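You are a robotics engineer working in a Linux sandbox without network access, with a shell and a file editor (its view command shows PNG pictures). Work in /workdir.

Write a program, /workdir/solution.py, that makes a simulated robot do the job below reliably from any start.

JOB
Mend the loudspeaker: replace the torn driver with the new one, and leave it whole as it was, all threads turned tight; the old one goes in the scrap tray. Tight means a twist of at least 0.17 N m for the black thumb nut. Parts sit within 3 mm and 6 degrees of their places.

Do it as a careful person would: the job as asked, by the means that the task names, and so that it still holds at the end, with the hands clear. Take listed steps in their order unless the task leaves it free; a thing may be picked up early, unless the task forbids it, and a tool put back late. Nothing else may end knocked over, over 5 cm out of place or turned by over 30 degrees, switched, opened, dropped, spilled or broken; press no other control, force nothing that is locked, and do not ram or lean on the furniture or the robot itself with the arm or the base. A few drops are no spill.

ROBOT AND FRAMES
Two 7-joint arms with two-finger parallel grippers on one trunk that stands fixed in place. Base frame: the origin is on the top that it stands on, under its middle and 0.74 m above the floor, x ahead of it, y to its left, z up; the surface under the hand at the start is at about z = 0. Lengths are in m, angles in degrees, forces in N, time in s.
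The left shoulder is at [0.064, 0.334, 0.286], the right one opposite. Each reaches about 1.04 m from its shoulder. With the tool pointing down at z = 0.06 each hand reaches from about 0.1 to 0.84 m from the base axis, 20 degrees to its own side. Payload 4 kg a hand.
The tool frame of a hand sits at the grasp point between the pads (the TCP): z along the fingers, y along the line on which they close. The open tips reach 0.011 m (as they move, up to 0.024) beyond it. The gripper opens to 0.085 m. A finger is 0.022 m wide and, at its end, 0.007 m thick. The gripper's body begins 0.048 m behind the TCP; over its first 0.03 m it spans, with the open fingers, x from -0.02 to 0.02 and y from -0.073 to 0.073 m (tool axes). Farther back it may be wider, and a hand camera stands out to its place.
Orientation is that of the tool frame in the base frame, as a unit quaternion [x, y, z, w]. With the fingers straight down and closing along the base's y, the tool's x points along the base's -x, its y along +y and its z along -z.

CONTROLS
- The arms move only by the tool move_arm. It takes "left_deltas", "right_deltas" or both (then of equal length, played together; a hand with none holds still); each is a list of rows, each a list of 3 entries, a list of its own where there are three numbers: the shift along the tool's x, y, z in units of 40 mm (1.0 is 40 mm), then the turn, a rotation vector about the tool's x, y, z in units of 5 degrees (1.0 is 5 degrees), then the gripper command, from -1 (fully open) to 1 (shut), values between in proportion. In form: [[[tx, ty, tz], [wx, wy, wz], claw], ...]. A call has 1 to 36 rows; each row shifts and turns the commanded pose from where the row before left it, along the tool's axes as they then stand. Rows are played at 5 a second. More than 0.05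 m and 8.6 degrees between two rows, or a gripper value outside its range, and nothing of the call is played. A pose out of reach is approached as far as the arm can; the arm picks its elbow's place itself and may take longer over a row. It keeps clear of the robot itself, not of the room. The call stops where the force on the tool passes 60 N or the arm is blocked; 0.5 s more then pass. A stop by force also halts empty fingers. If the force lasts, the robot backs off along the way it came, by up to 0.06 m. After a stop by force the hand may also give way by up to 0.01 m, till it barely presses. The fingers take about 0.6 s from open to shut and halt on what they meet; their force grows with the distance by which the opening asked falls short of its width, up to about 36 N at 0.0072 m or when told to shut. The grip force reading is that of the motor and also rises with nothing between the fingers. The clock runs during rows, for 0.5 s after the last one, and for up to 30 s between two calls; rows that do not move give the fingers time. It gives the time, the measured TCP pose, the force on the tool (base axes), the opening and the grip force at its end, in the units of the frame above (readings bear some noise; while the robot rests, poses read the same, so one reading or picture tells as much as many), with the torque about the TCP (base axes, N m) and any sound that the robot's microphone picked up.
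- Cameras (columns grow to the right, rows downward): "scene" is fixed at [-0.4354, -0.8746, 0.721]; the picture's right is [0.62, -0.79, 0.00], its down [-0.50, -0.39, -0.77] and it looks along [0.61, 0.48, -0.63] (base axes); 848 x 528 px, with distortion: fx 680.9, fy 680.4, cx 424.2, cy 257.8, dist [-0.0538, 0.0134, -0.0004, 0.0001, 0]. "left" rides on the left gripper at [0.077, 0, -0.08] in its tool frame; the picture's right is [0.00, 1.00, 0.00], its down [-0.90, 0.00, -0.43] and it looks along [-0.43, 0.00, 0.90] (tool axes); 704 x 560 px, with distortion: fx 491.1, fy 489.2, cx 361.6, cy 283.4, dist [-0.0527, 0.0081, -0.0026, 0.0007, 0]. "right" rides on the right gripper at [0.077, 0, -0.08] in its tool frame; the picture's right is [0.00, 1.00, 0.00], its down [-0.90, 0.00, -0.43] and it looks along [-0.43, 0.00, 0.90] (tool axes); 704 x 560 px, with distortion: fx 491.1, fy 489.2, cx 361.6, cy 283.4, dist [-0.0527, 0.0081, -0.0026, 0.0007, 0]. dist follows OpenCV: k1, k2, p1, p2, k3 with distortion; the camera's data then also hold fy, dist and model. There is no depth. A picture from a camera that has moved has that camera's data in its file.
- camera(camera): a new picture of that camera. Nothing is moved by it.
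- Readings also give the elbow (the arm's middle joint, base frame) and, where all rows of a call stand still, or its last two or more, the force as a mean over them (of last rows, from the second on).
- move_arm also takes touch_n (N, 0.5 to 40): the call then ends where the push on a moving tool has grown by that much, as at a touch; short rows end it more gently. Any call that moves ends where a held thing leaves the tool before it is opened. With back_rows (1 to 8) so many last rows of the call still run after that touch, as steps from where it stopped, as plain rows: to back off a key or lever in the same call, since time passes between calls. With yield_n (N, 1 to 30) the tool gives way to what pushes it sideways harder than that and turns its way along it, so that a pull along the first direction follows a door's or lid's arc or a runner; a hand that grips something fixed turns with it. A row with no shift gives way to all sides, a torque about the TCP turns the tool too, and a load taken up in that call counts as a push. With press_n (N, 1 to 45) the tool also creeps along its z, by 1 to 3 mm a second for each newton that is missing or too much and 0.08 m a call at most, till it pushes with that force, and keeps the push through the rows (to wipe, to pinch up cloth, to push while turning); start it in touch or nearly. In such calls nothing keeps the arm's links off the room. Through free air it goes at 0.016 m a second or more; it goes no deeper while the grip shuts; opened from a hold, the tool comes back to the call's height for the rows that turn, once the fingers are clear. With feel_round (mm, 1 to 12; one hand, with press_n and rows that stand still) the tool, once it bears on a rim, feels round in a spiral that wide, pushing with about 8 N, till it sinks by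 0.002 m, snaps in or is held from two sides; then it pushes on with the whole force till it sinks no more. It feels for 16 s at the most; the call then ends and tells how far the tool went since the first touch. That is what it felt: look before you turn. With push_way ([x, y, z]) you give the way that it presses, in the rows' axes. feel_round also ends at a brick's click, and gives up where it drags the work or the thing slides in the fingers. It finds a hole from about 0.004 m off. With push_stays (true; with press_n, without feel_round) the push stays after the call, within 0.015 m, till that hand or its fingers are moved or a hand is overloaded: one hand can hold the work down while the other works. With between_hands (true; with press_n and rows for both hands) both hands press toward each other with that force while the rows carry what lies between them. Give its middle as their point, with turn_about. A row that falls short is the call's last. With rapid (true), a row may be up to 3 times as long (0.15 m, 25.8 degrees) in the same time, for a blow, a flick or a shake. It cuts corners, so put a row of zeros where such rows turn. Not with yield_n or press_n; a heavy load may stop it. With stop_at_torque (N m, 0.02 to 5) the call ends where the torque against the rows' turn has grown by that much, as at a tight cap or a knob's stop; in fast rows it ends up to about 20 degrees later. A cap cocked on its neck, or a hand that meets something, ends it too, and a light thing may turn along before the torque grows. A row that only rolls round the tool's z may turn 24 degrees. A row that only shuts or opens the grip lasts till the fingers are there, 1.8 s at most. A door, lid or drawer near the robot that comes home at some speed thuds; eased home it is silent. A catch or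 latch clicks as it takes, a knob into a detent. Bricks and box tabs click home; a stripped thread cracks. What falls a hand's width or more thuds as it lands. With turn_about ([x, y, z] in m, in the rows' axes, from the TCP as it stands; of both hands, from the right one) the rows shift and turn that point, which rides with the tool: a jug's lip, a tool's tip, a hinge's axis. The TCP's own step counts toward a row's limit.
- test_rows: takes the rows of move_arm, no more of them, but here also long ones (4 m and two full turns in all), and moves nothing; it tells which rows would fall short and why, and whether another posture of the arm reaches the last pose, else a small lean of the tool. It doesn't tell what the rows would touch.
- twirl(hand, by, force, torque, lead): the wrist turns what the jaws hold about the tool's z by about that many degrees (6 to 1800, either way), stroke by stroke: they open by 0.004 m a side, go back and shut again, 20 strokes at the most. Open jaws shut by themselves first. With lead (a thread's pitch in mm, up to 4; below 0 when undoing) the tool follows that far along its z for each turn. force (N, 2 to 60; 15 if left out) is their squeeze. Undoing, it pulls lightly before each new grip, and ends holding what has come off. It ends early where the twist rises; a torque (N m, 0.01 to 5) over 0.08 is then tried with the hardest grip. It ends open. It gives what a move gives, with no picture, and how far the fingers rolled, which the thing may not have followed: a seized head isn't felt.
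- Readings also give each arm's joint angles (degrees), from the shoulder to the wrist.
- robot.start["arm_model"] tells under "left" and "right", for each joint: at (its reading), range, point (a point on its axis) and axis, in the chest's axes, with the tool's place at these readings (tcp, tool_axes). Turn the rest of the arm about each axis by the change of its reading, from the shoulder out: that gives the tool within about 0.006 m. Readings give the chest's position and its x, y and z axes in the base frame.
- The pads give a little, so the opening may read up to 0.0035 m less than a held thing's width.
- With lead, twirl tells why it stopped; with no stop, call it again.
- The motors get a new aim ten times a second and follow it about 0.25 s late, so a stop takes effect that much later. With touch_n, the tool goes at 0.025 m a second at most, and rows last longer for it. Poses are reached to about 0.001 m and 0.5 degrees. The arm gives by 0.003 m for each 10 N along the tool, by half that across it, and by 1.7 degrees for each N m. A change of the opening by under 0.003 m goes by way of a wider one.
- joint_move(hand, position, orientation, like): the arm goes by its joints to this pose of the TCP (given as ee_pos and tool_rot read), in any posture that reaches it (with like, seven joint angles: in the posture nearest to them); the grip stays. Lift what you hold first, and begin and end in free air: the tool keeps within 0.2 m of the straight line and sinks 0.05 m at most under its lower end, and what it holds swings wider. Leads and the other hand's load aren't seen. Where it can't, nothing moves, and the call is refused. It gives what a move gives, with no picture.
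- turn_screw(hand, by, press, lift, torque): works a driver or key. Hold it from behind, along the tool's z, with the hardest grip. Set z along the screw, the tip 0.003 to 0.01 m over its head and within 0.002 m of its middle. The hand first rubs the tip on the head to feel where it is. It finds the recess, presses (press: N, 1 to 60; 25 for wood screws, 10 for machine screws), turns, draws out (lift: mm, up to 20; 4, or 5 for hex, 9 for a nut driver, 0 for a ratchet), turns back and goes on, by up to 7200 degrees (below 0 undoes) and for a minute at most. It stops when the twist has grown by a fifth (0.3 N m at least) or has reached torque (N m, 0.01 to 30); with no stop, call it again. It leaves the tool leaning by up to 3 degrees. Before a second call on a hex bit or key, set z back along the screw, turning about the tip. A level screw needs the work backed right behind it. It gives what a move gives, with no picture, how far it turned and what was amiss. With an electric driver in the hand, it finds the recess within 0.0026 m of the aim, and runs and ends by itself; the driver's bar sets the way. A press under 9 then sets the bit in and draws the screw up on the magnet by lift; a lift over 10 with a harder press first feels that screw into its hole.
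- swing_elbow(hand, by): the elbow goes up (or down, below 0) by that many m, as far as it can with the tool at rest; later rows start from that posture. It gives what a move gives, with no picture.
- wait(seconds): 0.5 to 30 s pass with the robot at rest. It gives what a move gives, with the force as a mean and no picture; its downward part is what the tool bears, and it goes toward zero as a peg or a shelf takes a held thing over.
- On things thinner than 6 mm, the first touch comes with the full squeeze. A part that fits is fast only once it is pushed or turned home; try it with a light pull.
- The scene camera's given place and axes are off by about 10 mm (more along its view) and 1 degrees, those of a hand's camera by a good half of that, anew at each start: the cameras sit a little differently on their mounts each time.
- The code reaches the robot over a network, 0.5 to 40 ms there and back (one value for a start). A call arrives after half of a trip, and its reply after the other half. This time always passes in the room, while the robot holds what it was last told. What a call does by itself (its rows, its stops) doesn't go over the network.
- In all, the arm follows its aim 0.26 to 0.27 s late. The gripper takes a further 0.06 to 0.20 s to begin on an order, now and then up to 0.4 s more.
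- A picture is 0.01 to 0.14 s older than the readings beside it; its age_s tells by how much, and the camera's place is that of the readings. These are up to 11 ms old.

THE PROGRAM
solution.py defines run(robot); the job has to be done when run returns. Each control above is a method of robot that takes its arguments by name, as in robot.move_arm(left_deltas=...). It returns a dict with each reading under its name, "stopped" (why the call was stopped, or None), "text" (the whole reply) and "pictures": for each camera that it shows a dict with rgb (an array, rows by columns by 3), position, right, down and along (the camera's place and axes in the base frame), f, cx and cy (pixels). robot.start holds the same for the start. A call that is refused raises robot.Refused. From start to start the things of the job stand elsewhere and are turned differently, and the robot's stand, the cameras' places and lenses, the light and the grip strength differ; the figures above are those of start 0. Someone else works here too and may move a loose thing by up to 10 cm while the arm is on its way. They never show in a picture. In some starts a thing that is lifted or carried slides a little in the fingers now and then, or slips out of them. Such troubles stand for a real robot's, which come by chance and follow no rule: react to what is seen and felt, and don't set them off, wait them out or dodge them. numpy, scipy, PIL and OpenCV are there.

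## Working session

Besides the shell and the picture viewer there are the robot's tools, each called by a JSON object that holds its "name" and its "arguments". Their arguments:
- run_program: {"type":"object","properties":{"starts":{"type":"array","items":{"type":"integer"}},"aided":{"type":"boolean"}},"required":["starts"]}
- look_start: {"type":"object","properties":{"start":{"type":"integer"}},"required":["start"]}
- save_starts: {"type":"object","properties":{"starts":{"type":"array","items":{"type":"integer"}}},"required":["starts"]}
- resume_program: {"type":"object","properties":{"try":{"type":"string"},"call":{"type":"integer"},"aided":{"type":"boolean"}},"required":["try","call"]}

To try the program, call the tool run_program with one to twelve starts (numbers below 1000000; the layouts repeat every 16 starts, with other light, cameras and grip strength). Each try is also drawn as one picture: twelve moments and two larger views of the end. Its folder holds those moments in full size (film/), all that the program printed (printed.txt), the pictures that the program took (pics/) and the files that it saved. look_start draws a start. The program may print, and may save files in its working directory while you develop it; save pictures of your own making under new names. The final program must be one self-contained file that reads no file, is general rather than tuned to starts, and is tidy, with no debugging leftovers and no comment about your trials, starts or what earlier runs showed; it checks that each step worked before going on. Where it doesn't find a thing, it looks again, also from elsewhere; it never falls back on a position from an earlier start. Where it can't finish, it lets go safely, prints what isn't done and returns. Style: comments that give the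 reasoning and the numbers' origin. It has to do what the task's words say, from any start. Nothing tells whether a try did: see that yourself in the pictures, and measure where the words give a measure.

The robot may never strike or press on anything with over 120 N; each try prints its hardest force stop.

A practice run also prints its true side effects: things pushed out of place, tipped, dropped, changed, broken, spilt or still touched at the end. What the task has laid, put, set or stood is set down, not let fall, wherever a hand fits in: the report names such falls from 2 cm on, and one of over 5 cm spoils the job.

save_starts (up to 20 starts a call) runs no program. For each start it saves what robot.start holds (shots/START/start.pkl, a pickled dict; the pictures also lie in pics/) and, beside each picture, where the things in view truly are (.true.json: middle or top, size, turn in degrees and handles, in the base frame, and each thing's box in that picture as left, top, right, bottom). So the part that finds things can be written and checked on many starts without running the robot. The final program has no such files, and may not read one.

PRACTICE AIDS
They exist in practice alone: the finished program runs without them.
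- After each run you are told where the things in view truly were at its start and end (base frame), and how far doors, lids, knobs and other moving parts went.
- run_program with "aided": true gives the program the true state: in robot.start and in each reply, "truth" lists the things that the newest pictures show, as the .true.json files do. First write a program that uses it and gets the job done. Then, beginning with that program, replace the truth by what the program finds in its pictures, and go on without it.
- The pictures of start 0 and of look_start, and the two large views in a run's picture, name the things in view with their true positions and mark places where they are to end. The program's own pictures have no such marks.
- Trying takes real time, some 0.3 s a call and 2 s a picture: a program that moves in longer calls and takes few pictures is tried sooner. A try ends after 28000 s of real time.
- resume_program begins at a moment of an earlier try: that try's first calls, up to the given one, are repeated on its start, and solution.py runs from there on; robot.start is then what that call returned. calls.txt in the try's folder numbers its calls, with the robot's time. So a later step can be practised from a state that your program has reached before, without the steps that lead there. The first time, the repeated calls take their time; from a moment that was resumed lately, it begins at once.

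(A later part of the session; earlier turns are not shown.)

```bash
cd /workdir; ls dev; wc dev/src/*; cat dev/build.sh; cp -r dev/src dev/src_026b
```

```text
base.py
build.sh
c1.py
e1.py
e2.py
e3.py
e4.py
e5.py
e6.py
e7.py
e8.py
exa.py
exb.py
fix14L.npy
gri.py
holdfit.py
holds.py
kin0.py
lg.sh
lib.py
lik.py
mapv.py
mont.py
p1.py
p2.py
p3.py
p4.py
p5.py
p6.py
pk.py
replay.py
rig.py
shw.py
src
src_017
src_018
src_019
src_020
src_021
src_023
src_025
src_026
stub.py
sub.py
trip.pkl
trip.py
v0.py
v1.py
   216   1390   9813 dev/src/a_head.py
   405   2861  22183 dev/src/b_vision.py
   376   2605  20077 dev/src/c_arm.py
   218   1530  12389 dev/src/d_bench.py
   179   1138   9699 dev/src/e_pilot.py
   320   2074  17977 dev/src/f_scout.py
   649   3990  33531 dev/src/g_job.py
   143   1262  10637 dev/src/z_dev.py
  2506  16850 136306 total
#!/bin/sh
# build.sh 'DEV=dict(...)' [extra file]
cd /workdir; cat dev/src/[a-z]_*.py $2 > solution.py; echo "$1" >> solution.py; python3 -m py_compile solution.py
```

```bash
cd /workdir; cat dev/src/g_job.py
```

```text
# ---------------------------------------------------------------- the job

ON_TABLE, IN_TRAY, IN_PLACE = "on the table", "in the scrap tray", "in its place"
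YAWS = np.arange(0, 360, 5)
TILTS = (0, 6, -6, 12, -12, 18, -18, 24, -24, 30, -30, 36, -36)
TURNING_TILTS = (0, 5, -5, 10, -10)    # with more, a finger's corner would scrape the grille
SWINGS = (*TILTS, 42, -42, 48, -48, 54, -54, 60, 66, 72)    # any more, and the hand lies on the table
# A mean of the wrist's torque may be 0.04 N m off. Only a nut that is home gives as much as HOME.
ASKED, HOME = 0.17, 0.28
SHORTEST = 30    # stroke that is worth making
# A push begins where the fingers come down clear of a part. It goes on by up to half the cabinet.
SHOVES = np.linspace(-0.017, 0.07, 5)[:, None]


class Job(Scout):

    # ---- planning

    def grips_at(self, arm, hold, feet, yaws):
        """The hand's poses with a part's foot at feet, and what speaks against each."""
        poses = arm.unwound(hold.poses(feet, yaws))
        cost = self.cost(arm, raised(poses, hold.sunk), hold.kind.width + SPARE, but=hold.part)
        return poses, cost + 0.3 * arm.strain(hold.hover(poses, np.atleast_2d(feet)[0]))

    def goals(self, part, where):
        """Places for a part's foot, and what speaks against each."""
        if where is ON_TABLE:
            return self.bench.spots(part.kind.upright)
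        foot = np.r_[self.bench.tray[:2], TRAY_FLOOR] if where is IN_TRAY else self.bench.in_cabinet(part.socket)
        return foot[None], np.zeros(1)

    def best_placing(self, arm, hold, goals, yaws):
        """The cost, the pose and the foot of the best way to set a part down."""
        if not len(goals[0]):
            return np.inf, None, None
        feet, yaw = np.repeat(goals[0], len(yaws), 0), np.tile(yaws, len(goals[0]))
        poses, cost = self.grips_at(arm, hold, feet, yaw)
        cost += np.repeat(goals[1], len(yaws))
        if hold.kind.lean > hold.kind.lies - 12 and not feet[:, 2].any():
            cost += self.next_swing(replace(hold.part, kind=hold.kind), feet, yaw + hold.turn)
        return cost.min(), poses[cost.argmin()], feet[cost.argmin()]

    def next_swing(self, part, feet, yaws):
        """What it takes to swing a fallen part from each of some places to the best of them."""
        end, costs = max(part.kind.nearer_upright(), key=lambda kind: kind.lean), []
        for arm, tilt in self.choices((-48, 66) if part.kind.flange else (-30, 36)):
            hold = Hold.planned(part, tilt, 180 * (tilt > 0))
            costs.append(self.grips_at(arm, hold, feet, yaws - hold.turn)[1]
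                         + self.grips_at(arm, hold.swung(end), feet, yaws)[1].min())
        return np.min(costs, 0)

    def plan_pick(self, part, where, choices):
        """The best arm and grip to take a part somewhere, of choices (arm, tilt). Returns the
        arm, the hold, the pose that takes it, and the pose, the foot and the kind it ends as."""
        if part.kind.lean:
            return self.plan_righting(part, where)
        goals, best, least = self.goals(part, where), None, np.inf
        for arm, tilt in choices:
            hold = Hold.planned(part, tilt)
            takes, cost = self.grips_at(arm, hold, part.foot, YAWS)
            cost += 1.5 * (arm is not self.busy) + 0.3 * arm.effort(takes)
            if cost.min() >= least:
                continue
            if part.kind is GRILLE and where is IN_PLACE:    # it goes back the way round it was
                puts, more = self.grips_at(arm, hold, goals[0][0], YAWS + self.bench.cabinet[2] - part.yaw)
                cost += more
                put, foot = puts[cost.argmin()], goals[0][0]
            else:
                more, put, foot = self.best_placing(arm, hold, goals, YAWS[::4] if where is ON_TABLE else YAWS)
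                cost += more
            if cost.min() < least:
                best, least = (arm, hold, takes[cost.argmin()], put, foot, part.kind), cost.min()
        if best is None:
            raise NoWay(f"no grip brings {part.name} {where}")
        return best

    def plan_righting(self, part, where):
        """The same for a fallen part, which is gripped across its axis and swung upright. If there
        is little room for that, it is first moved as it lies; as such it also goes into the tray."""
        kind, goals = part.kind, self.goals(part, where)
        ends, best, least = [*kind.nearer_upright(), kind], None, 110    # which allows three shifts
        shift = (25 if kind.flange else 8) + 30 * part.shifts    # a grille's swing is steep anywhere
        prices = [(shift if end is kind else end.lean / 30) * (where is ON_TABLE) for end in ends]
        for (arm, tilt), turn in product(self.choices(SWINGS), (0, 180)):
            hold = Hold.planned(part, tilt, turn)
            takes, cost = self.grips_at(arm, hold, part.foot, part.yaw - turn + np.arange(0, 360, kind.period))
            take, cost = takes[cost.argmin()], cost.min() + 1.5 * (arm is not self.busy)
            if kind.period == 120 and tilt * heading(turn)[0] > -20:    # the fingers would meet the grille's lugs
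                continue
            for after, price in zip(map(hold.swung, ends), prices):
                if min(SWINGS) <= after.tilt <= max(SWINGS) and cost + price < least:
                    more, put, foot = self.best_placing(arm, after, goals, YAWS[::4])
                    if cost + price + more < least:
                        best, least = (arm, hold, take, put, foot, after.kind), cost + price + more
        if best is None:
            raise NoWay(f"no grip gets hold of {part.name} as it lies")
        return best

    def plan_shove(self, part):
        """The arm, its poses and the direction for a push that gets a part most room. On its
        way it may brush other parts, but it has to stay on table that is known to be bare."""
        bench, radius, best, least = self.bench, part.kind.radius, None, np.inf
        for way in circle(1, 0, count=24):
            track = part.foot + way * np.maximum(SHOVES, 0)
            (_, *gaps), known = bench.gaps(track, part), bench.leeway[0][cell_of(track)]
            cramped = np.maximum(radius + 0.06 - np.min([*gaps, known, from_stands(track)], 0), 0) / 0.005
            cramped += np.maximum.accumulate(np.where(known < min(known[0], radius), np.inf, cramped))
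            for arm, tilt in self.choices((0, 12, -12, 24, -24)):
                ends = part.foot + way * (SHOVES - radius - FINGER_HALF) + UP * (0.004 + FINGER_HALF * heading(abs(tilt))[1])
                poses = np.array([poses_with(UP * finger_end(0), end, YAWS[::3], tilt) for end in ends])
                poses[..., 3] = arm.unwound(poses[0])[:, 3]
                cost = self.cost(arm, np.concatenate(poses), 0, but=part).reshape(len(ends), -1)
                cost = (np.maximum.accumulate(cost) + cramped[:, None])[2:] + 1.5 * (arm is not self.busy)
                if arm.mount.any() and cost.min() < least:
                    stop, yaw = np.unravel_index(cost.argmin(), cost.shape)
                    best, least = (arm, poses[:stop + 3, yaw], way), cost.min()
        if best is None:
            raise NoWay(f"{part.name} cannot be pushed")
        return best

    def plan_turning(self, nut, choices):
        """The arm, the hold, the yaws and the easiest of them, for strokes that are long and
        easy. In strokes of over 192 degrees the arm swings its elbow far out to help the wrist."""
        seat, best, least = self.bench.in_cabinet(nut.socket), None, np.inf
        for arm, tilt in choices:
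            hold = Hold.planned(nut, tilt)
            yaws = bearing(seat[:2] - arm.column) + np.arange(-20, 21) * ROW_TURN
            cost = self.grips_at(arm, hold, seat, yaws)[1] + abs(tilt) / 4 + 0.5 * (arm is not self.busy)
            if not nut.mounted and not arm.hold:
                cost += self.grips_at(arm, hold, nut.foot, YAWS[::2])[1].min()
            for rows in range(6, 25):
                worst = np.lib.stride_tricks.sliding_window_view(cost, rows + 1).max(1) + 80 / rows
                if worst.min() < least:
                    span = slice(worst.argmin(), worst.argmin() + rows + 1)
                    best, least = (arm, hold, yaws[span], yaws[span][cost[span].argmin()]), worst.min()
        if best is None:
            raise NoWay(f"no hand can turn {nut.name}")
        return best

    def stroke_ends(self, arm, hold, yaws):
        """The least and the greatest of some yaws that the robot says a hand at a nut gets to."""
        foot, ends = hold.part.foot, []
        self.make_room(arm, list(hold.poses(foot, yaws)))
        for side in (yaws[yaws < arm.pose[3] - 1][::-1], yaws[yaws > arm.pose[3] + 1]):
            side = np.r_[arm.pose[3], side]
            for poses in (hold.poses(foot, side), hold.hover(hold.poses(foot, side), foot)):
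                crowded = np.flatnonzero(np.isinf(self.crowding(arm, poses, [self.other(arm).pose])))
                for short in (arm.first_short(poses), *crowded[:1]):
                    if short is not None:
                        side = side[:max(short - 1, 1)]
            ends.append(side[-1])
        return ends

    def choices(self, tilts):
        """All pairs of arm and tilt. A camera can't be measured on a grille that has fallen over."""
        return [(arm, tilt) for tilt in tilts for arm in self.arms if arm.mount.any() or self.bench.grille.kind is GRILLE]

    def ready(self, arm):
        """An arm's camera is measured before the arm first works. Then the plan is made anew."""
        if not arm.mount.any():
            self.calibrate(arm)
            raise Replan("the arm has been elsewhere meanwhile")

    # ---- taking and setting down

    def close_in(self, arm, hold, yaw):
        """From above a part, look at it and bring the open fingers round it."""
        part, kind = hold.part, hold.kind
        arm.grip(kind.width + SPARE)
        picture = self.look(arm)
        if part.mounted and not self.see_cabinet(picture):
            self.find_cabinet()
            raise Replan("the cabinet was moved")
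        # A nut on its stud is best placed by the cabinet, whose long edges fit to 0.1 mm. So
        # is any other part that sits in it too crooked to be recognised. A fallen part may be
        # hidden from here.
        if not (part.mounted and kind is NUT or self.see_part(picture, part) or part.mounted or part.examined):
            self.find_part(part, part.foot)
            raise Replan(f"{part.name} was moved")
        if kind.lean:
            yaw += wrap(part.yaw - hold.turn - yaw, kind.period)
        pose = arm.unwound(hold.poses(part.foot, yaw))[0]
        arm.move(raised(pose, arm.pose[2] - pose[2]))
        arm.move(raised(pose, kind.height - hold.lowest() + 0.005), step=0.02)
        part.handled = True
        if arm.creep(pose[2]):
            arm.blocked.append(pose)
            raise Trouble(f"the fingers met something beside {part.name}")

    def shut(self, arm, part):
        arm.grip(0)
        if not arm.grips(part.kind):
            part.lose(part.foot)
            raise Trouble(f"the fingers shut to {arm.width:.3f} on {part.name}")

    def draw_out(self, arm, kind, z):
        """Lift a gripped part to where the hand is at height z; False if it holds fast, and then
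        the hand is back where it was. The cabinet tips at a pull of 4 N on a stud, and lifts at
        8 N in its middle, where a driver's 1.5 N come on top."""
        pose, force = arm.pose, 2.5 if kind is NUT else 5.5
        stuck = arm.creep(min(pose[2] + 0.004, z), 0.0006, force) or arm.creep(z, 0.0012, force + 0.5)
        if stuck:
            arm.move(pose, step=0.002)
        return not stuck

    def take_up(self, arm, hold):
        """Lift the gripped part; False if it holds fast."""
        part, kind, pose = hold.part, hold.kind, arm.pose
        foot = (part.foot - arm.place) @ arm.axes * (1, 0, 1)    # the fingers centre it
        arm.hold = Hold(part, kind, foot, hold.tilt, part.yaw - arm.measured()[3] if kind is GRILLE else hold.turn)
        if part.mounted and not self.draw_out(arm, kind, pose[2] + kind.entry - kind.seat + 0.004):
            arm.hold = None
            return False
        above, part.misses = hold.hover(pose, part.foot), 0
        part.lose(part.foot)
        self.bench.refresh()
        arm.move(above, step=0.01)
        self.look(arm)
        return True

    def shove(self, part):
        """Push a part over the table with the shut fingers, to where it has more room."""
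        def go():
            arm, poses, way = self.plan_shove(part)
            arm.grip(0)
            self.travel(arm, raised(poses[0], part.kind.height + 0.02), poses)
            return arm, poses, way
        arm, poses, way = persist(go)
        if arm.creep(poses[0, 2]):
            arm.blocked.append(poses[0])
        else:
            part.lose(part.foot + way * SHOVES[len(poses) - 1])
            arm.play(arm.steps(poses[-1:], 0.002), touch_n=3)    # the cabinet would slide at 4 N
            arm.move(arm.pose - np.r_[way * 0.02, 0, 0], step=0.01)
        self.rise(arm, poses[0, 2] + part.kind.height + 0.02)

    def review(self, part):
        """After a miss, look anew at a loose part and at those round it, which it may have hit.
        Every second time it is also pushed away from them."""
        part.misses += 1
        near = [other for other in self.bench.loose()
                if other is not part and other.foot[2] == 0 and length(other.foot - part.foot) < 0.12]
        for other in (*near, part):
            other.lose(other.foot)
            other.handled = True
            with suppress(NoWay):
                self.examine(other, other.last)
        self.bench.refresh()
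        if part.misses % 2 == 0 and part.foot is not None and not self.bench.ground(part.foot):
            with suppress(NoWay):
                self.shove(part)

    def locate(self, part):
        """Find a part if it was lost, and stand it up if it has fallen over and is no scrap."""
        if part.missed and part in self.bench.loose():
            self.review(part)
        for _ in range(6):
            if part.foot is None and not self.holder(part):
                self.find_part(part, part.last)
            if not part.kind.lean or part is self.bench.torn:
                return
            self.put(self.holder(part) or self.pick(part, ON_TABLE, []), ON_TABLE)
        raise Trouble(f"{part.name} does not stand up")

    def pick(self, part, where, choices):
        def go():
            if part.kind.lean and where is IN_PLACE:
                raise Trouble(f"{part.name} has fallen over")
            arm, hold, take, put, foot, end = self.plan_pick(part, where, choices)
            self.ready(arm)
            above = hold.hover(take, part.foot)
            self.travel(arm, above, [take, *self.route(arm, above, hold.hover(put, foot)), put])
            self.close_in(arm, hold, take[3])
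            return arm, hold, end
< truncated lines 275-338 >
..., foot), [pose])
            foot, yaw = self.aim(arm, where, foot, pose[3])
            if where is IN_PLACE:
                return self.seat(arm, foot, yaw)
            pose = arm.unwound(hold.poses(foot, yaw))[0]
            doubt = 0.003 + hold.sunk if hold.sure else 0.015
            arm.move(raised(pose, doubt + 0.005), step=0.015)
            if arm.creep(pose[2] - doubt - 0.003) and arm.place[2] < pose[2] + doubt:
                return foot
            self.bench.shunned.append(foot)
            arm.move(hold.hover(pose, foot), step=0.01)
            raise Replan("the part does not rest where it should")
        return persist(go)

    def let_go(self, arm, foot, mounted):
        part, turn = arm.hold.part, arm.hold.turn
        part.foot, part.yaw, part.mounted = foot, arm.measured()[3] + turn, mounted
        arm.hold = None
        self.bench.refresh()

    def put(self, arm, where):
        """Set the held part down, let go, and see that it is there."""
        hold, part = arm.hold, arm.hold.part
        foot = self.lower(arm, where)
        self.let_go(arm, foot, where is IN_PLACE)
        arm.grip(part.kind.width + SPARE)
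        arm.move(hold.hover(arm.pose, foot), step=0.01)
        picture = self.look(arm)
        if part.mounted and self.see_cabinet(picture):
            foot = part.foot
        seen = not part.kind.lean and self.see_part(picture, part)    # one that leans may roll on
        if where is IN_PLACE and not (seen and length(part.foot - foot) < 0.002):
            raise Trouble(f"{part.name} is not seen {where}")
        if not seen:
            self.find_part(part, foot)
        if where is IN_TRAY and self.bench.ground(part.foot) != TRAY_FLOOR:
            raise Trouble(f"{part.name} is not seen {where}")

    def holder(self, part):
        return next((arm for arm in self.arms if arm.hold and arm.hold.part is part), None)

    def bring(self, part, where):
        """Take a part somewhere, by way of the table if no one grip will do for both ends."""
        choices = self.choices(TILTS)
        for _ in range(4):
            self.locate(part)
            if where is ON_TABLE and part.foot is not None and part.foot[2] == 0:
                return
            try:
                self.put(self.holder(part) or self.pick(part, where, choices), where)
                if where is not ON_TABLE:
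                    return
            except NoWay:    # neither that grip nor that spot is to be tried again
                holder = self.holder(part)
                if holder:
                    choices = [(arm, tilt) for arm, tilt in choices if arm is not holder or abs(tilt - arm.hold.tilt) > 3]
                elif part.foot is not None:
                    self.bench.shunned.append(part.foot)
                self.put(holder or self.pick(part, ON_TABLE, choices), ON_TABLE)
        raise NoWay(f"no grip brings {part.name} {where}")

    # ---- the nuts

    def sweep(self, arm, hold, yaw):
        """The poses that take the hand round a nut to some yaw."""
        count = int(abs(yaw - arm.pose[3]) / (ROW_TURN + 0.1)) + 1
        return hold.poses(hold.part.foot, np.linspace(arm.pose[3], yaw, count + 1)[1:])

    def stroke(self, arm, hold, yaw, **options):
        """Turn a gripped nut till the hand has some yaw; True if a torque ended the stroke."""
        nut, before = hold.part, arm.measured()[3]
        poses = self.sweep(arm, hold, yaw)
        poses[:, 2] = arm.pose[2] + PITCH * (poses[:, 3] - arm.pose[3]) / 360
        stopped = arm.play([arm.pose, *poses], **options)
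        nut.undone += arm.measured()[3] - before
        # The hand gives way to the nut, but not without end, or it would walk the cabinet away.
        if abs(arm.torque) < 0.06:
            seen = self.bench.in_cabinet(nut.socket)
            nut.foot[:2] = np.clip(nut.foot + 0.3 * (arm.place - arm.pose[:3]), seen - 0.001, seen + 0.001)[:2]
        return stopped

    def regrip(self, arm, hold, yaw):
        """Let go of a nut, turn the hand to some yaw, and grip the nut again. In short strokes the
        hand's errors add up and walk the cabinet, and the nut with it, out of the fingers. So now
        and then it is gripped where it is seen to be, and the next stroke takes it back."""
        nut, bench, home = hold.part, self.bench, self.bench.in_cabinet(hold.part.socket)
        arm.grip(NUT.width + 0.008)
        arm.move(*self.sweep(arm, hold, yaw))
        nut.grips += 1
        if nut.grips % 8 == 0 and self.see_cabinet(self.look(arm)):
            drift = nut.foot - home
            bench.set_cabinet(bench.cabinet - drift)
            if length(drift) > 0.002:
                arm.move(arm.pose + np.r_[drift, 0, 0])
        self.shut(arm, nut)

    def grip_nut(self, nut):
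        """Grip a nut on its stud; returns the arm, the hold and the yaws at a stroke's ends."""
        def go():
            arm, hold, yaws, easiest = self.plan_turning(nut, self.choices(TURNING_TILTS))
            self.ready(arm)
            pose = hold.poses(nut.foot, easiest)[0]
            self.travel(arm, hold.hover(pose, nut.foot), [pose])
            low, high = self.stroke_ends(arm, hold, yaws)
            if high - low < SHORTEST:
                arm.refuse([pose], "the hand cannot turn there")
            self.close_in(arm, hold, easiest)
            return arm, hold, low, high
        arm, *rest = persist(go)
        self.shut(arm, nut)
        return arm, *rest

    def spin_off(self, arm, hold, low, high):
        """Seen from above, a nut comes off as the yaw grows. Past its thread it only spins."""
        nut = hold.part
        while nut.undone < (NUT_TURNS + 4) * 360:
            self.stroke(arm, hold, high)
            if nut.undone > NUT_TURNS * 360 + 120 and self.take_up(arm, hold):
                return
            self.regrip(arm, hold, low)
        nut.undone = NUT_TURNS * 360
        raise Trouble(f"{nut.name} does not come off")

    def unscrew(self, nut):
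        self.locate(nut)
        if nut.mounted:
            self.spin_off(*self.grip_nut(nut))
        self.bring(nut, ON_TABLE)

    def spin_on(self, arm, hold, low, high):
        """Turn a gripped nut till it is tight; False if it never gets so, or does far too soon.

        Long strokes take it to 60 degrees before its seat. There its torque grows by 0.006 N m
        a degree, so from then on the steps get shorter as the torque grows. From 0.12 N m it has
        15 degrees to go till it is home, which takes up to 70 of the hand's, since the fingers
        slip over the knurl. They mostly do so short of HOME, and the readings fall between the
        torque's peaks; so the longer that goes on, the less they need to be over ASKED."""
        nut, twist, most, past = hold.part, 0.0, 0.0, 0.0
        while most < np.interp(past, (60, 70, 200), (HOME, ASKED + 0.025, ASKED + 0.01)):
            if nut.undone < -2 * 360:
                return False
            if arm.pose[3] - low < 4:
                self.regrip(arm, hold, high)
            by, before = np.clip((0.25 - twist) / 0.01, 5, 24), nut.undone
            if nut.undone - 60 > by and twist < 0.1:
                stopped = self.stroke(arm, hold, max(arm.pose[3] - nut.undone + 60, low), stop_at_torque=0.25)
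            else:
                stopped = self.stroke(arm, hold, max(arm.pose[3] - by, low))
            past += (before - nut.undone) * (most > 0.12)
            twist = 0.1 if stopped else arm.twist()
            most = max(most, twist)
        return nut.undone + past < 360

    def set_on(self, nut):
        """Put a nut on its stud and keep hold of it; returns the same as grip_nut."""
        arm = self.holder(nut)
        if not arm:
            if nut.foot[2] > 0 or nut.misses:    # it may take a more slanting grip to get it from there
                self.bench.shunned.append(nut.foot)
                self.put(self.pick(nut, ON_TABLE, self.choices(TILTS)), ON_TABLE)
            nut.missed = True
            arm, hold, *_ = self.plan_turning(nut, self.choices(TURNING_TILTS))
            self.pick(nut, IN_PLACE, [(arm, hold.tilt)])
        try:
            _, hold, yaws, _ = self.plan_turning(nut, [(arm, arm.hold.tilt)])
            foot = self.lower(arm, IN_PLACE, yaws[len(yaws) // 3:])
        except NoWay:
            self.put(arm, ON_TABLE)
            raise
        held = arm.hold
        self.let_go(arm, foot, True)
        nut.undone = NUT_TURNS * 360
        low, high = self.stroke_ends(arm, hold, yaws)
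        # The first stroke is made before the fingers let go, so that the thread has the nut.
        self.stroke(arm, held, low, stop_at_torque=0.25)
        if high - low < SHORTEST:
            raise Trouble(f"the hand cannot turn {nut.name} in this grip")
        self.regrip(arm, hold, high)
        return arm, hold, low, high

    def screw_on(self, nut):
        self.locate(nut)
        nut.undone = min(nut.undone, NUT_TURNS * 360)
        arm, hold, low, high = self.grip_nut(nut) if nut.mounted else self.set_on(nut)
        if not self.spin_on(arm, hold, low, high):
            turned, nut.undone = NUT_TURNS * 360 - nut.undone, max(nut.undone, 0)
            self.regrip(arm, hold, low)
            self.spin_off(arm, hold, low, high)
            raise Trouble(f"{nut.name} was not tight on its seat after {turned:.0f} degrees")
        arm.grip(NUT.width + SPARE)
        self.rise(arm, arm.pose[2] + 0.035)

    # ---- the whole loudspeaker

    def plan_slide(self, goal):
        """The arm, the hold and the poses before and after. The fingers pass between the nuts if
        they point at one, or away from it, and grip 5 mm off the grille's middle."""
        grille, yaws, best, least = self.bench.grille, np.arange(30, 360, 60), None, np.inf
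        for (arm, tilt), off in product(self.choices(TILTS), (0.005, -0.005)):
            hold = Hold.planned(grille, tilt)
            hold.foot += off * hold.axes()[:, 0]
            takes, cost = self.grips_at(arm, hold, grille.foot, self.bench.cabinet[2] + yaws)
            puts = hold.poses(np.r_[goal[:2], GRILLE.seat], takes[:, 3] + wrap(goal[2] - self.bench.cabinet[2]))
            cost += arm.strain(puts) + abs(tilt) / 6 + 1.5 * (arm is not self.busy)
            if cost.min() < least:
                best, least = (arm, hold, takes[cost.argmin()], puts[cost.argmin()]), cost.min()
        if best is None:
            raise NoWay("no hand can slide the loudspeaker")
        return best

    def slide(self, goal):
        """Grip the screwed-on grille, and slide the loudspeaker over the table to (x, y, yaw)."""
        def go():
            arm, hold, take, put = self.plan_slide(goal)
            self.ready(arm)
            self.travel(arm, hold.hover(take, hold.part.foot), [take, put])
            self.close_in(arm, hold, take[3])
            return arm, put
        arm, put = persist(go)
        arm.grip(0)
        aim = put
        for _ in range(3):    # the table's friction holds the hand back by some mm
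            if not arm.grips(GRILLE) or arm.play(arm.steps([aim], 0.002, 2) + [aim] * 2, touch_n=12):
                raise Trouble("the loudspeaker does not slide")
            aim = aim + (put - arm.measured()) * (0.8, 0.8, 0, 0.8, 0)
        arm.play([put] * 2)
        arm.grip(GRILLE.width + SPARE)
        self.bench.set_cabinet(goal)
        self.rise(arm, 0.16)

    def measure_cabinet(self):
        if not self.see_cabinet(self.view(self.bench.grille.foot, (0.2, 0.24, 0.28, 0.34, 0.4), True)[1]):
            self.find_cabinet()
        return self.bench.cabinet

    def pull_clear(self):
        """Within 0.135 of a column a hand can hardly turn, so the nuts are moved out to 0.145.
        Short strokes do the job too, and so this is tried only once."""
        bench = self.bench
        if bench.home is None:
            bench.home = bench.cabinet
            bench.home = self.measure_cabinet()
            out = min((nut.foot[:2] - column for nut in bench.nuts for column in COLUMNS.values()), key=length)
            if length(out) < 0.135:
                self.slide(bench.home + np.r_[out / length(out) * min(0.145 - length(out), 0.03), 0])

    def put_back(self):
        """Slide the loudspeaker to where it stood; tightening a nut may have turned it too."""
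        for _ in range(3):
            off = self.measure_cabinet() - self.bench.home
            if length(off[:2]) < 0.0025 and abs(wrap(off[2])) < 4:
                return
            self.slide(self.bench.home)

    # ---- all in order

    def recover(self, height=0.2):
        """Open the fingers that carry nothing, so that they lift nothing, and draw back."""
        for arm in self.arms:
            if arm.hold and (arm.hold.part.mounted or not arm.grips(arm.hold.kind)):
                arm.hold.part.last, arm.hold = arm.place, None
            if not arm.hold and arm.opening == 0:
                arm.grip(min(arm.width + SPARE, FULL_OPENING))
            arm.raise_elbow(0.1)
            self.rise(arm, height)

    def steps(self):
        bench = self.bench
        return [("find the things", self.survey), ("pull the loudspeaker clear", self.pull_clear),
                *((f"take off {nut.name}", partial(self.unscrew, nut)) for nut in bench.nuts),
                *((f"put {part.name} {where}", partial(self.bring, part, where)) for part, where in (
                    (bench.grille, ON_TABLE), (bench.ring, ON_TABLE), (bench.torn, IN_TRAY),
                    (bench.new, IN_PLACE), (bench.ring, IN_PLACE), (bench.grille, IN_PLACE))),
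                *((f"screw on {nut.name}", partial(self.screw_on, nut)) for nut in bench.nuts),
                ("slide the loudspeaker back", self.put_back)]

    def mend(self):
        steps = self.steps()
        for number, (name, step) in enumerate(steps):
            if not self.attempt(name, step):
                print("Not done:", "; ".join(name for name, _ in steps[number:]))
                break
        else:
            print("The loudspeaker is mended.")
        self.attempt("take the hands away", self.stand_back)

    def attempt(self, name, step):
        """Try a step till it works, or till the same trouble has come five times in a row."""
        troubles = []
        while len(troubles) < 12 and (len(troubles) < 5 or len(set(troubles[-5:])) > 1):
            for arm in self.arms:
                arm.refused.clear()
            try:
                if troubles:
                    self.recover()
                step()
                return True
            except Exception as trouble:    # whatever it is, the hands must not stay where they are
                print(f"Trying to {name}: {trouble}")
                troubles.append(str(trouble))
        return False

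    def stand_back(self):
        self.recover()
        for arm in self.arms:
            if arm.hold:
                self.put(arm, ON_TABLE)
        self.recover(0.26)


def run(robot):
    Job(robot).mend()
```

```bash
cd /workdir; sed -n 272,340p dev/src/g_job.py; cat dev/src/z_dev.py
```

```text
            self.travel(arm, above, [take, *self.route(arm, above, hold.hover(put, foot)), put])
            self.close_in(arm, hold, take[3])
            return arm, hold, end
        part.missed = True
        arm, hold, end = persist(go)
        self.shut(arm, part)
        if not self.take_up(arm, hold):
            raise Trouble(f"{part.name} is stuck")
        part.shifts = part.shifts + 1 if end.lean and end is part.kind else 0
        if end is not part.kind:
            arm.hold, part.kind = arm.hold.swung(end), end
        return arm

    def aim(self, arm, where, foot, yaw):
        """Look at the held part and at its goal; returns the foot and the yaw for it now."""
        bench, hold, picture = self.bench, arm.hold, self.look(arm)
        if where is ON_TABLE:
            patch = np.concatenate([circle(share * hold.kind.radius, 0, foot[:2]) for share in (0.4, 0.8, 1.2)])
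            odd = picture.red | picture.wood | picture.yellow | (picture.darkness(151) > 0.45)
            if hold.sure and picture.sample(odd, patch).mean() > 0.1:
                bench.shunned.append(foot)
                raise Replan("something is on that spot")
            return foot, yaw
        # The finger ends clear what lies under them by 3 mm, but by only 1.7 round the ring.
        if where is IN_PLACE and (not hold.sure or hold.sunk > (0.0015 if hold.kind is RING else 0.0023)):
            raise NoWay(f"{hold.part.name} has slid in the fingers")
        if not (self.see_tray if where is IN_TRAY else self.see_cabinet)(picture):
            (self.find_tray if where is IN_TRAY else self.find_cabinet)()
            raise Replan("the goal was moved")
        if hold.kind is GRILLE:
            yaw = bench.cabinet[2] - hold.turn
        return self.goals(hold.part, where)[0][0], yaw

    def seat(self, arm, foot, yaw):
        """Lower the held part into its place in the cabinet; returns where its foot is."""
        hold, kind = arm.hold, arm.hold.kind
        depth = kind.entry - kind.seat
        for count in range(6):
            arm.move(raised(arm.unwound(hold.poses(foot, yaw))[0], depth + 0.005), step=0.015)
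            foot, yaw = self.aim(arm, IN_PLACE, foot, yaw)
            pose = arm.unwound(hold.poses(foot, yaw))[0]
            arm.move(raised(pose, depth + 0.003))
            # A part that catches stays too high by half of depth or more, or by 7 mm.
            enough = pose[2] + min(depth / 3, 0.003)
            if not arm.creep(pose[2] - 0.006):
                raise Trouble(f"nothing bears {hold.part.name} in its place")
            if arm.place[2] > enough:    # it may only have brushed the rim
                arm.creep(pose[2] - 0.006, force=4)
            # The arm lands within 1 mm, which is often too much for a nut but seldom for the rest.
            if arm.place[2] > enough and (kind is NUT or count > 1):
                arm.feel_round()
            if arm.place[2] < enough or not self.draw_out(arm, kind, pose[2] + depth + 0.004):
                return foot
        raise Trouble(f"{hold.part.name} will not go in")

    def lower(self, arm, where, yaws=YAWS):
        """Carry the held part to its goal and lower it till it rests there; returns its foot."""
        hold = arm.hold

        def go():
            tried = YAWS[::4] if where is ON_TABLE else yaws
            if hold.kind is GRILLE and where is IN_PLACE:
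                tried = [self.bench.cabinet[2] - hold.turn]
            cost, pose, foot = self.best_placing(arm, hold, self.goals(hold.part, where), tried)
            if np.isinf(cost):
                raise NoWay(f"{hold.part.name} cannot be set down {where} in this grip")
            self.travel(arm, hold.hover(pose, foot), [pose])
            foot, yaw = self.aim(arm, where, foot, pose[3])
            if where is IN_PLACE:


# ================================================================ dev wrapper
import sys, pickle, time, traceback, os, json, glob, builtins
np.set_printoptions(precision=3, suppress=True, linewidth=200)
LOG = open('log.txt', 'w')
ST = dict(t=0, calls=0, pics=0, truth=[], cpu=time.process_time())
def log(*a): builtins.print('%6.1f' % ST['t'], *a, file=LOG, flush=True)
def print(*a):
    log('PRINT', *a); builtins.print('%.0f' % ST['t'], *a); e = sys.exc_info()[1]
    if e is not None and not isinstance(e, Trouble): log('BUG', traceback.format_exc()); builtins.print('BUG', repr(e))
def P(p): return '(%.1f %.1f %.1f y%.1f t%.1f)' % (*(p[:3] * 1000), *p[3:])
def mm(v): return None if v is None else np.round(np.array(v) * 1000, 1)
class Spy:
    def __init__(s, robot): s.r = robot; s.start = robot.start; s.Refused = robot.Refused
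    def __getattr__(s, name):
        def call(**k):
            ST['calls'] += 1
            if ST['t'] > DEV.get('limit', 4500): raise RuntimeError('dev time limit')
            try: rep = getattr(s.r, name)(**k)
            except s.Refused as e: log('REFUSED', name, e); raise
            ST['t'] = rep.get('time_s', ST['t'])
            if name == 'camera':
                ST['pics'] += 1; ST['truth'] = rep.get('truth', [])
            snd = [v for kk, v in rep.items() if ('sound' in kk or 'heard' in kk) and v]
            if snd: log('SOUND', snd)
            if name == 'test_rows' and 'every row' not in rep['text']: log('   test:', rep['text'][-400:].replace('\n', ' | '))
            if name == 'swing_elbow': log('   swing', k['hand'], np.round(rep[k['hand'] + '_joint angles']))
            if name == 'move_arm':
                side = 'left' if 'left_deltas' in k else 'right'; ST['stop'] = rep['stopped']
                if rep['stopped'] and 'asked' not in rep['stopped'] and 'feel_round' not in k: log('   STOP', rep['stopped'], rep[side + '_ee_pos'], rep[side + '_ft_force'], rep[side + '_gripper_width'])
                ex = [l for l in rep['text'].split('\n') if not l.startswith(('left_', 'right_', 'chest', 'time_s', 'stopped')) and 'joints allow' not in l and l.strip()]
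                if ex: log('   text', ex)
                if length(np.array(rep[side + '_ft_force'])) > 9: log('   FORCE', rep[side + '_ft_force'], rep[side + '_ee_pos'])
            return rep
        return call
NAMES = {'nut': 'black thumb nut', 'grille': 'round grille', 'ring': 'red spacer ring', 'torn': 'torn driver', 'new': 'new driver'}
def true_of(name, near):
    key = next((v for k, v in NAMES.items() if k in name), name)
    c = [t for t in ST['truth'] if key in t['name'] and 'centre' in t]
    if not c or near is None: return None
    t = min(c, key=lambda t: length(np.array(t['centre'][:2]) - near[:2]))
    ft = np.r_[t['centre'][:2], t['foot_top_z'][0]]
    if 'grille' in key: ft[:2] -= spin(t['yaw'])[:2, :2] @ [0, 0.0092 * np.cos(np.radians(t['tilt']))]
    if 'cabinet' in key: ft[:2] += spin(t['yaw'])[:2, :2] @ [0, 0.0067]
    return ft, t['yaw'], t['tilt']
def err(name, foot, yaw=None):
    if foot is None: return ''
    t = true_of(name, foot)
    return '' if t is None else ' | err %s yaw %s tilt %s' % (mm(foot - t[0]), t[1] if yaw is None else '%.1f' % wrap(yaw - t[1]), t[2])
def spy(cls, name, text):
    old = getattr(cls, name)
    def new(s, *a, **k):
        r = old(s, *a, **k)
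        try:
            t = text(s, r, *a, **k)
            if t is not None: log(' ', name, t)
        except Exception: log('LOGFAIL', name, traceback.format_exc())
        return r
    setattr(cls, name, new)
def keep(s, pic, arm):
    pickle.dump(dict(pic={**pic.data, 'rgb': cv2.imencode('.png', pic.data['rgb'])[1]}, hidden=np.packbits(pic.hidden), mount=arm.mount, p=arm.place, R=arm.axes, w=arm.width, tone=arm.tone, truth=ST['truth'],
                     hold=arm.hold and (arm.hold.foot, arm.hold.tilt, arm.hold.turn, arm.hold.part.name, arm.hold.kind.lean)), open('cam_%06.1f.pkl' % ST['t'], 'wb'))
_fit = fit
def fit(*a, **k):
    r = _fit(*a, **k); ST['shares'] = '[%.2f]' % r[1]; return r
_init = Replan.__init__
Replan.__init__ = lambda s, *a: (log('   replan:', *a), _init(s, *a))[1]
NoWay.__init__ = lambda s, *a: (log('   noway:', *a), _init(s, *a))[1]
spy(Scout, 'look', keep)
spy(Scout, 'hints', lambda s, r, thing: [mm(x) for x in r])
spy(Pilot, 'drive', lambda s, r, arm, way, onward=(): f"{arm.side} {P(way[-1])} top {max(w[2] for w in way):.2f} q {np.round(arm.joints[:3])} elb {length(arm.elbow - arm.links(arm.pose[None])[0, 1]):.2f}")
spy(Scout, 'see_cabinet', lambda s, r, p: f"{r} {ST['shares']} {mm(s.bench.cabinet[:2])} {s.bench.cabinet[2]:.2f}" + err('cabinet', np.r_[s.bench.cabinet[:2], 0], s.bench.cabinet[2]))
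spy(Scout, 'find_cabinet', lambda s, r: f"{ST['shares']} {s.bench.cabinet} tone {s.busy.tone:.3f}" + err('cabinet', np.r_[s.bench.cabinet[:2], 0], s.bench.cabinet[2]))
spy(Scout, 'see_tray', lambda s, r, p: f"{r} {ST['shares']} {s.bench.tray}" + err('scrap tray', np.r_[s.bench.tray[:2], 0], s.bench.tray[2]))
spy(Scout, 'spot_tray', lambda s, r, p, t: f"{ST['shares']} {s.bench.tray}" + err('scrap tray', np.r_[s.bench.tray[:2], 0], s.bench.tray[2]) if r else None)
spy(Scout, 'see_part', lambda s, r, p, part: f"{part.name} {r} {ST['shares']} {mm(part.foot)}" + err(part.name, part.foot, part.yaw if part.kind is GRILLE else None))
spy(Scout, 'find_part', lambda s, r, part, near: f"{part.name} lean {part.kind.lean} yaw {part.yaw:.0f} {mm(part.foot)}" + err(part.name, part.foot))
spy(Scout, 'examine', lambda s, r, part, spot: f"{r} {mm(spot)}" + err(part.name, spot))
_ff = fit_fallen
def fit_fallen(*a):
    r = list(_ff(*a)); b = sorted(r, key=lambda x: -x[2])
    log('   fallen', mm(a[2]), ['%.2f l%d z%.0f' % (x[2], x[3].lean, x[0][2] * 1000) for x in b[:1] + [x for x in b if abs(x[3].lean - b[0][3].lean) > 20][:1]]); return r
spy(Scout, 'likely', lambda s, r, p, t, part, *a: f"{part.name} {[(round(float(v), 2), mm(x).tolist()) for v, x in sorted(r, key=lambda l: -l[0])[:3]]}" if r else None)
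spy(Scout, 'see_hold', lambda s, r, arm, p: f"{arm.hold.part.name} {arm.hold.sure} {ST['shares']} sunk {arm.hold.sunk*1000:.1f} foot-plan {mm(arm.hold.foot - Hold.planned(arm.hold.part, arm.pose[4]).foot)} dtilt {arm.hold.tilt - arm.pose[4]:.1f} w {arm.width}" + err(arm.hold.part.name, arm.place + arm.axes @ arm.hold.foot))
spy(Scout, 'calibrate', lambda s, r, arm: f"{arm.side} {mm(arm.mount[:3])} {np.degrees(arm.mount[3:])} n {ST.get('n')} rms {ST.get('rms'):.2f}")
_ls = least_squares
def least_squares(*a, **k):
    r = _ls(*a, **k); ST['rms'] = r.fun.std(); ST['n'] = len(r.fun) // 2; return r
spy(Arm, 'creep', lambda s, r, z, *a: f"{r} to {z*1000:.1f} at {P(s.measured())} f {s.force}")
spy(Job, 'plan_pick', lambda s, r, part, where, ch: f"{part.name} {where} {r[0].side} {P(r[2])} {P(r[3])} lean {part.kind.lean:.0f}->{r[5].lean:.0f}")
spy(Job, 'plan_turning', lambda s, r, nut, ch: f"{nut.name} {r[0].side} tilt {r[1].tilt:.1f} {r[2][0]:.0f}..{r[2][-1]:.0f} at {r[3]:.0f}")
spy(Job, 'plan_shove', lambda s, r, part: f"{part.name} {r[0].side} {P(r[1][0])} {P(r[1][-1])}")
spy(Job, 'review', lambda s, r, part: f"{part.name} misses {part.misses} {mm(part.foot)} lean {part.kind.lean}" + err(part.name, part.foot))
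spy(Job, 'stroke_ends', lambda s, r, *a: np.round(r))
spy(Arm, 'feel_round', lambda s, r: f"{P(s.measured())} {ST.get('stop')}")
spy(Arm, 'untwist', lambda s, r: np.round(s.joints))
spy(Arm, 'twist', lambda s, r: f"{r:.3f}" if r > 0.07 else None)
spy(Job, 'spin_on', lambda s, r, arm, hold, *a: f"{r} {hold.part.undone:.0f}")
spy(Job, 'stroke', lambda s, r, arm, hold, *a, **k: f"{r} {hold.part.undone:.0f} off {mm(arm.place - arm.pose[:3])} f {arm.force} q3 {arm.joints[2]:.0f} w {arm.width}" if r or DEV.get('strokes') else None)
spy(Job, 'shut', lambda s, r, arm, part: f"{part.name} w {arm.width}" if part.kind.lean else None)
_drive = Pilot.drive
def drive(s, arm, way, onward=()):
    rng = ST.setdefault('rng', np.random.default_rng(int(s.robot.start['pictures']['scene']['f'] * 1000)))
    key = (ST.get('step'), arm.hold and arm.hold.part.name)
    if arm.hold and DEV.get('drop') and key not in ST.setdefault('dropped', set()):
        ST['dropped'].add(key)
        if rng.random() < DEV['drop']:
            arm.move(*way[:rng.integers(1, len(way))])
            if DEV.get('lift'): s.rise(arm, arm.pose[2] + rng.choice(DEV['lift']))
            log('INJECT DROP', arm.hold.part.name, mm(arm.place + arm.axes @ arm.hold.foot))
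            arm.grip(arm.width + 0.012); arm.grip(0)
            raise Dropped('it left the fingers (injected)')
    return _drive(s, arm, way, onward)
Pilot.drive = drive
def save(job, k):
    b = job.bench
    pickle.dump(dict(k=k, calls=ST['calls'], bench={n: getattr(b, n) for n in ('cabinet', 'tray', 'shunned', 'open_spots', 'covered', 'steepest')}, empty=np.packbits(b.empty),
                     parts=[(p.mounted, p.foot, p.yaw, p.undone) for p in b.parts], arms=[(a.mount, a.tone, a.opening) for a in job.arms], busy=job.busy and job.busy.side,
                     where=[a.place for a in job.arms]), open('state_%02d.pkl' % k, 'wb'))
def restore(job, d):
    b = job.bench; b.__dict__.update(d['bench']); b.empty = np.unpackbits(d['empty'])[:b.empty.size].reshape(b.empty.shape) > 0
    for p, v in zip(b.parts, d['parts']): p.mounted, p.foot, p.yaw, p.undone = v
    for a, v in zip(job.arms, d['arms']): a.mount, a.tone, a.opening = v
    job.busy = next((a for a in job.arms if a.side == d['busy']), None); b.refresh()
def run(robot):
    job = Job(Spy(robot)); steps = job.steps(); first = 0; ST['t'] = robot.start['time_s']
    if DEV.get('state'):
        ds = [pickle.load(open(f, 'rb')) for f in glob.glob(DEV['state'])]
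        d = min(ds, key=lambda d: sum(length(a.place - w) for a, w in zip(job.arms, d['where']))); restore(job, d); first = d['k']
    def wrapped(k, name, step):
        def go():
            ST['step'] = k; log('STEP', k, name, 'calls', ST['calls'], 'cpu %.0f' % (time.process_time() - ST['cpu'])); save(job, k)
            step()
        return name, go
    chosen = []
    for k, s in enumerate(steps):
        if k >= first and k in DEV.get('steps', range(99)):
            chosen += [wrapped(k, *s)] + [('extra %d' % k, partial(f, job)) for f in DEV.get('after', {}).get(k, [])]
    job.steps = lambda: chosen + ([('probe', lambda: probe(job))] if DEV.get('probe') else [])
    try: job.mend()
    except Exception: log(traceback.format_exc()); builtins.print(traceback.format_exc()[-600:])
    save(job, 99); log('END calls', ST['calls'], 'pics', ST['pics'], 'cpu %.0f' % (time.process_time() - ST['cpu']))
```

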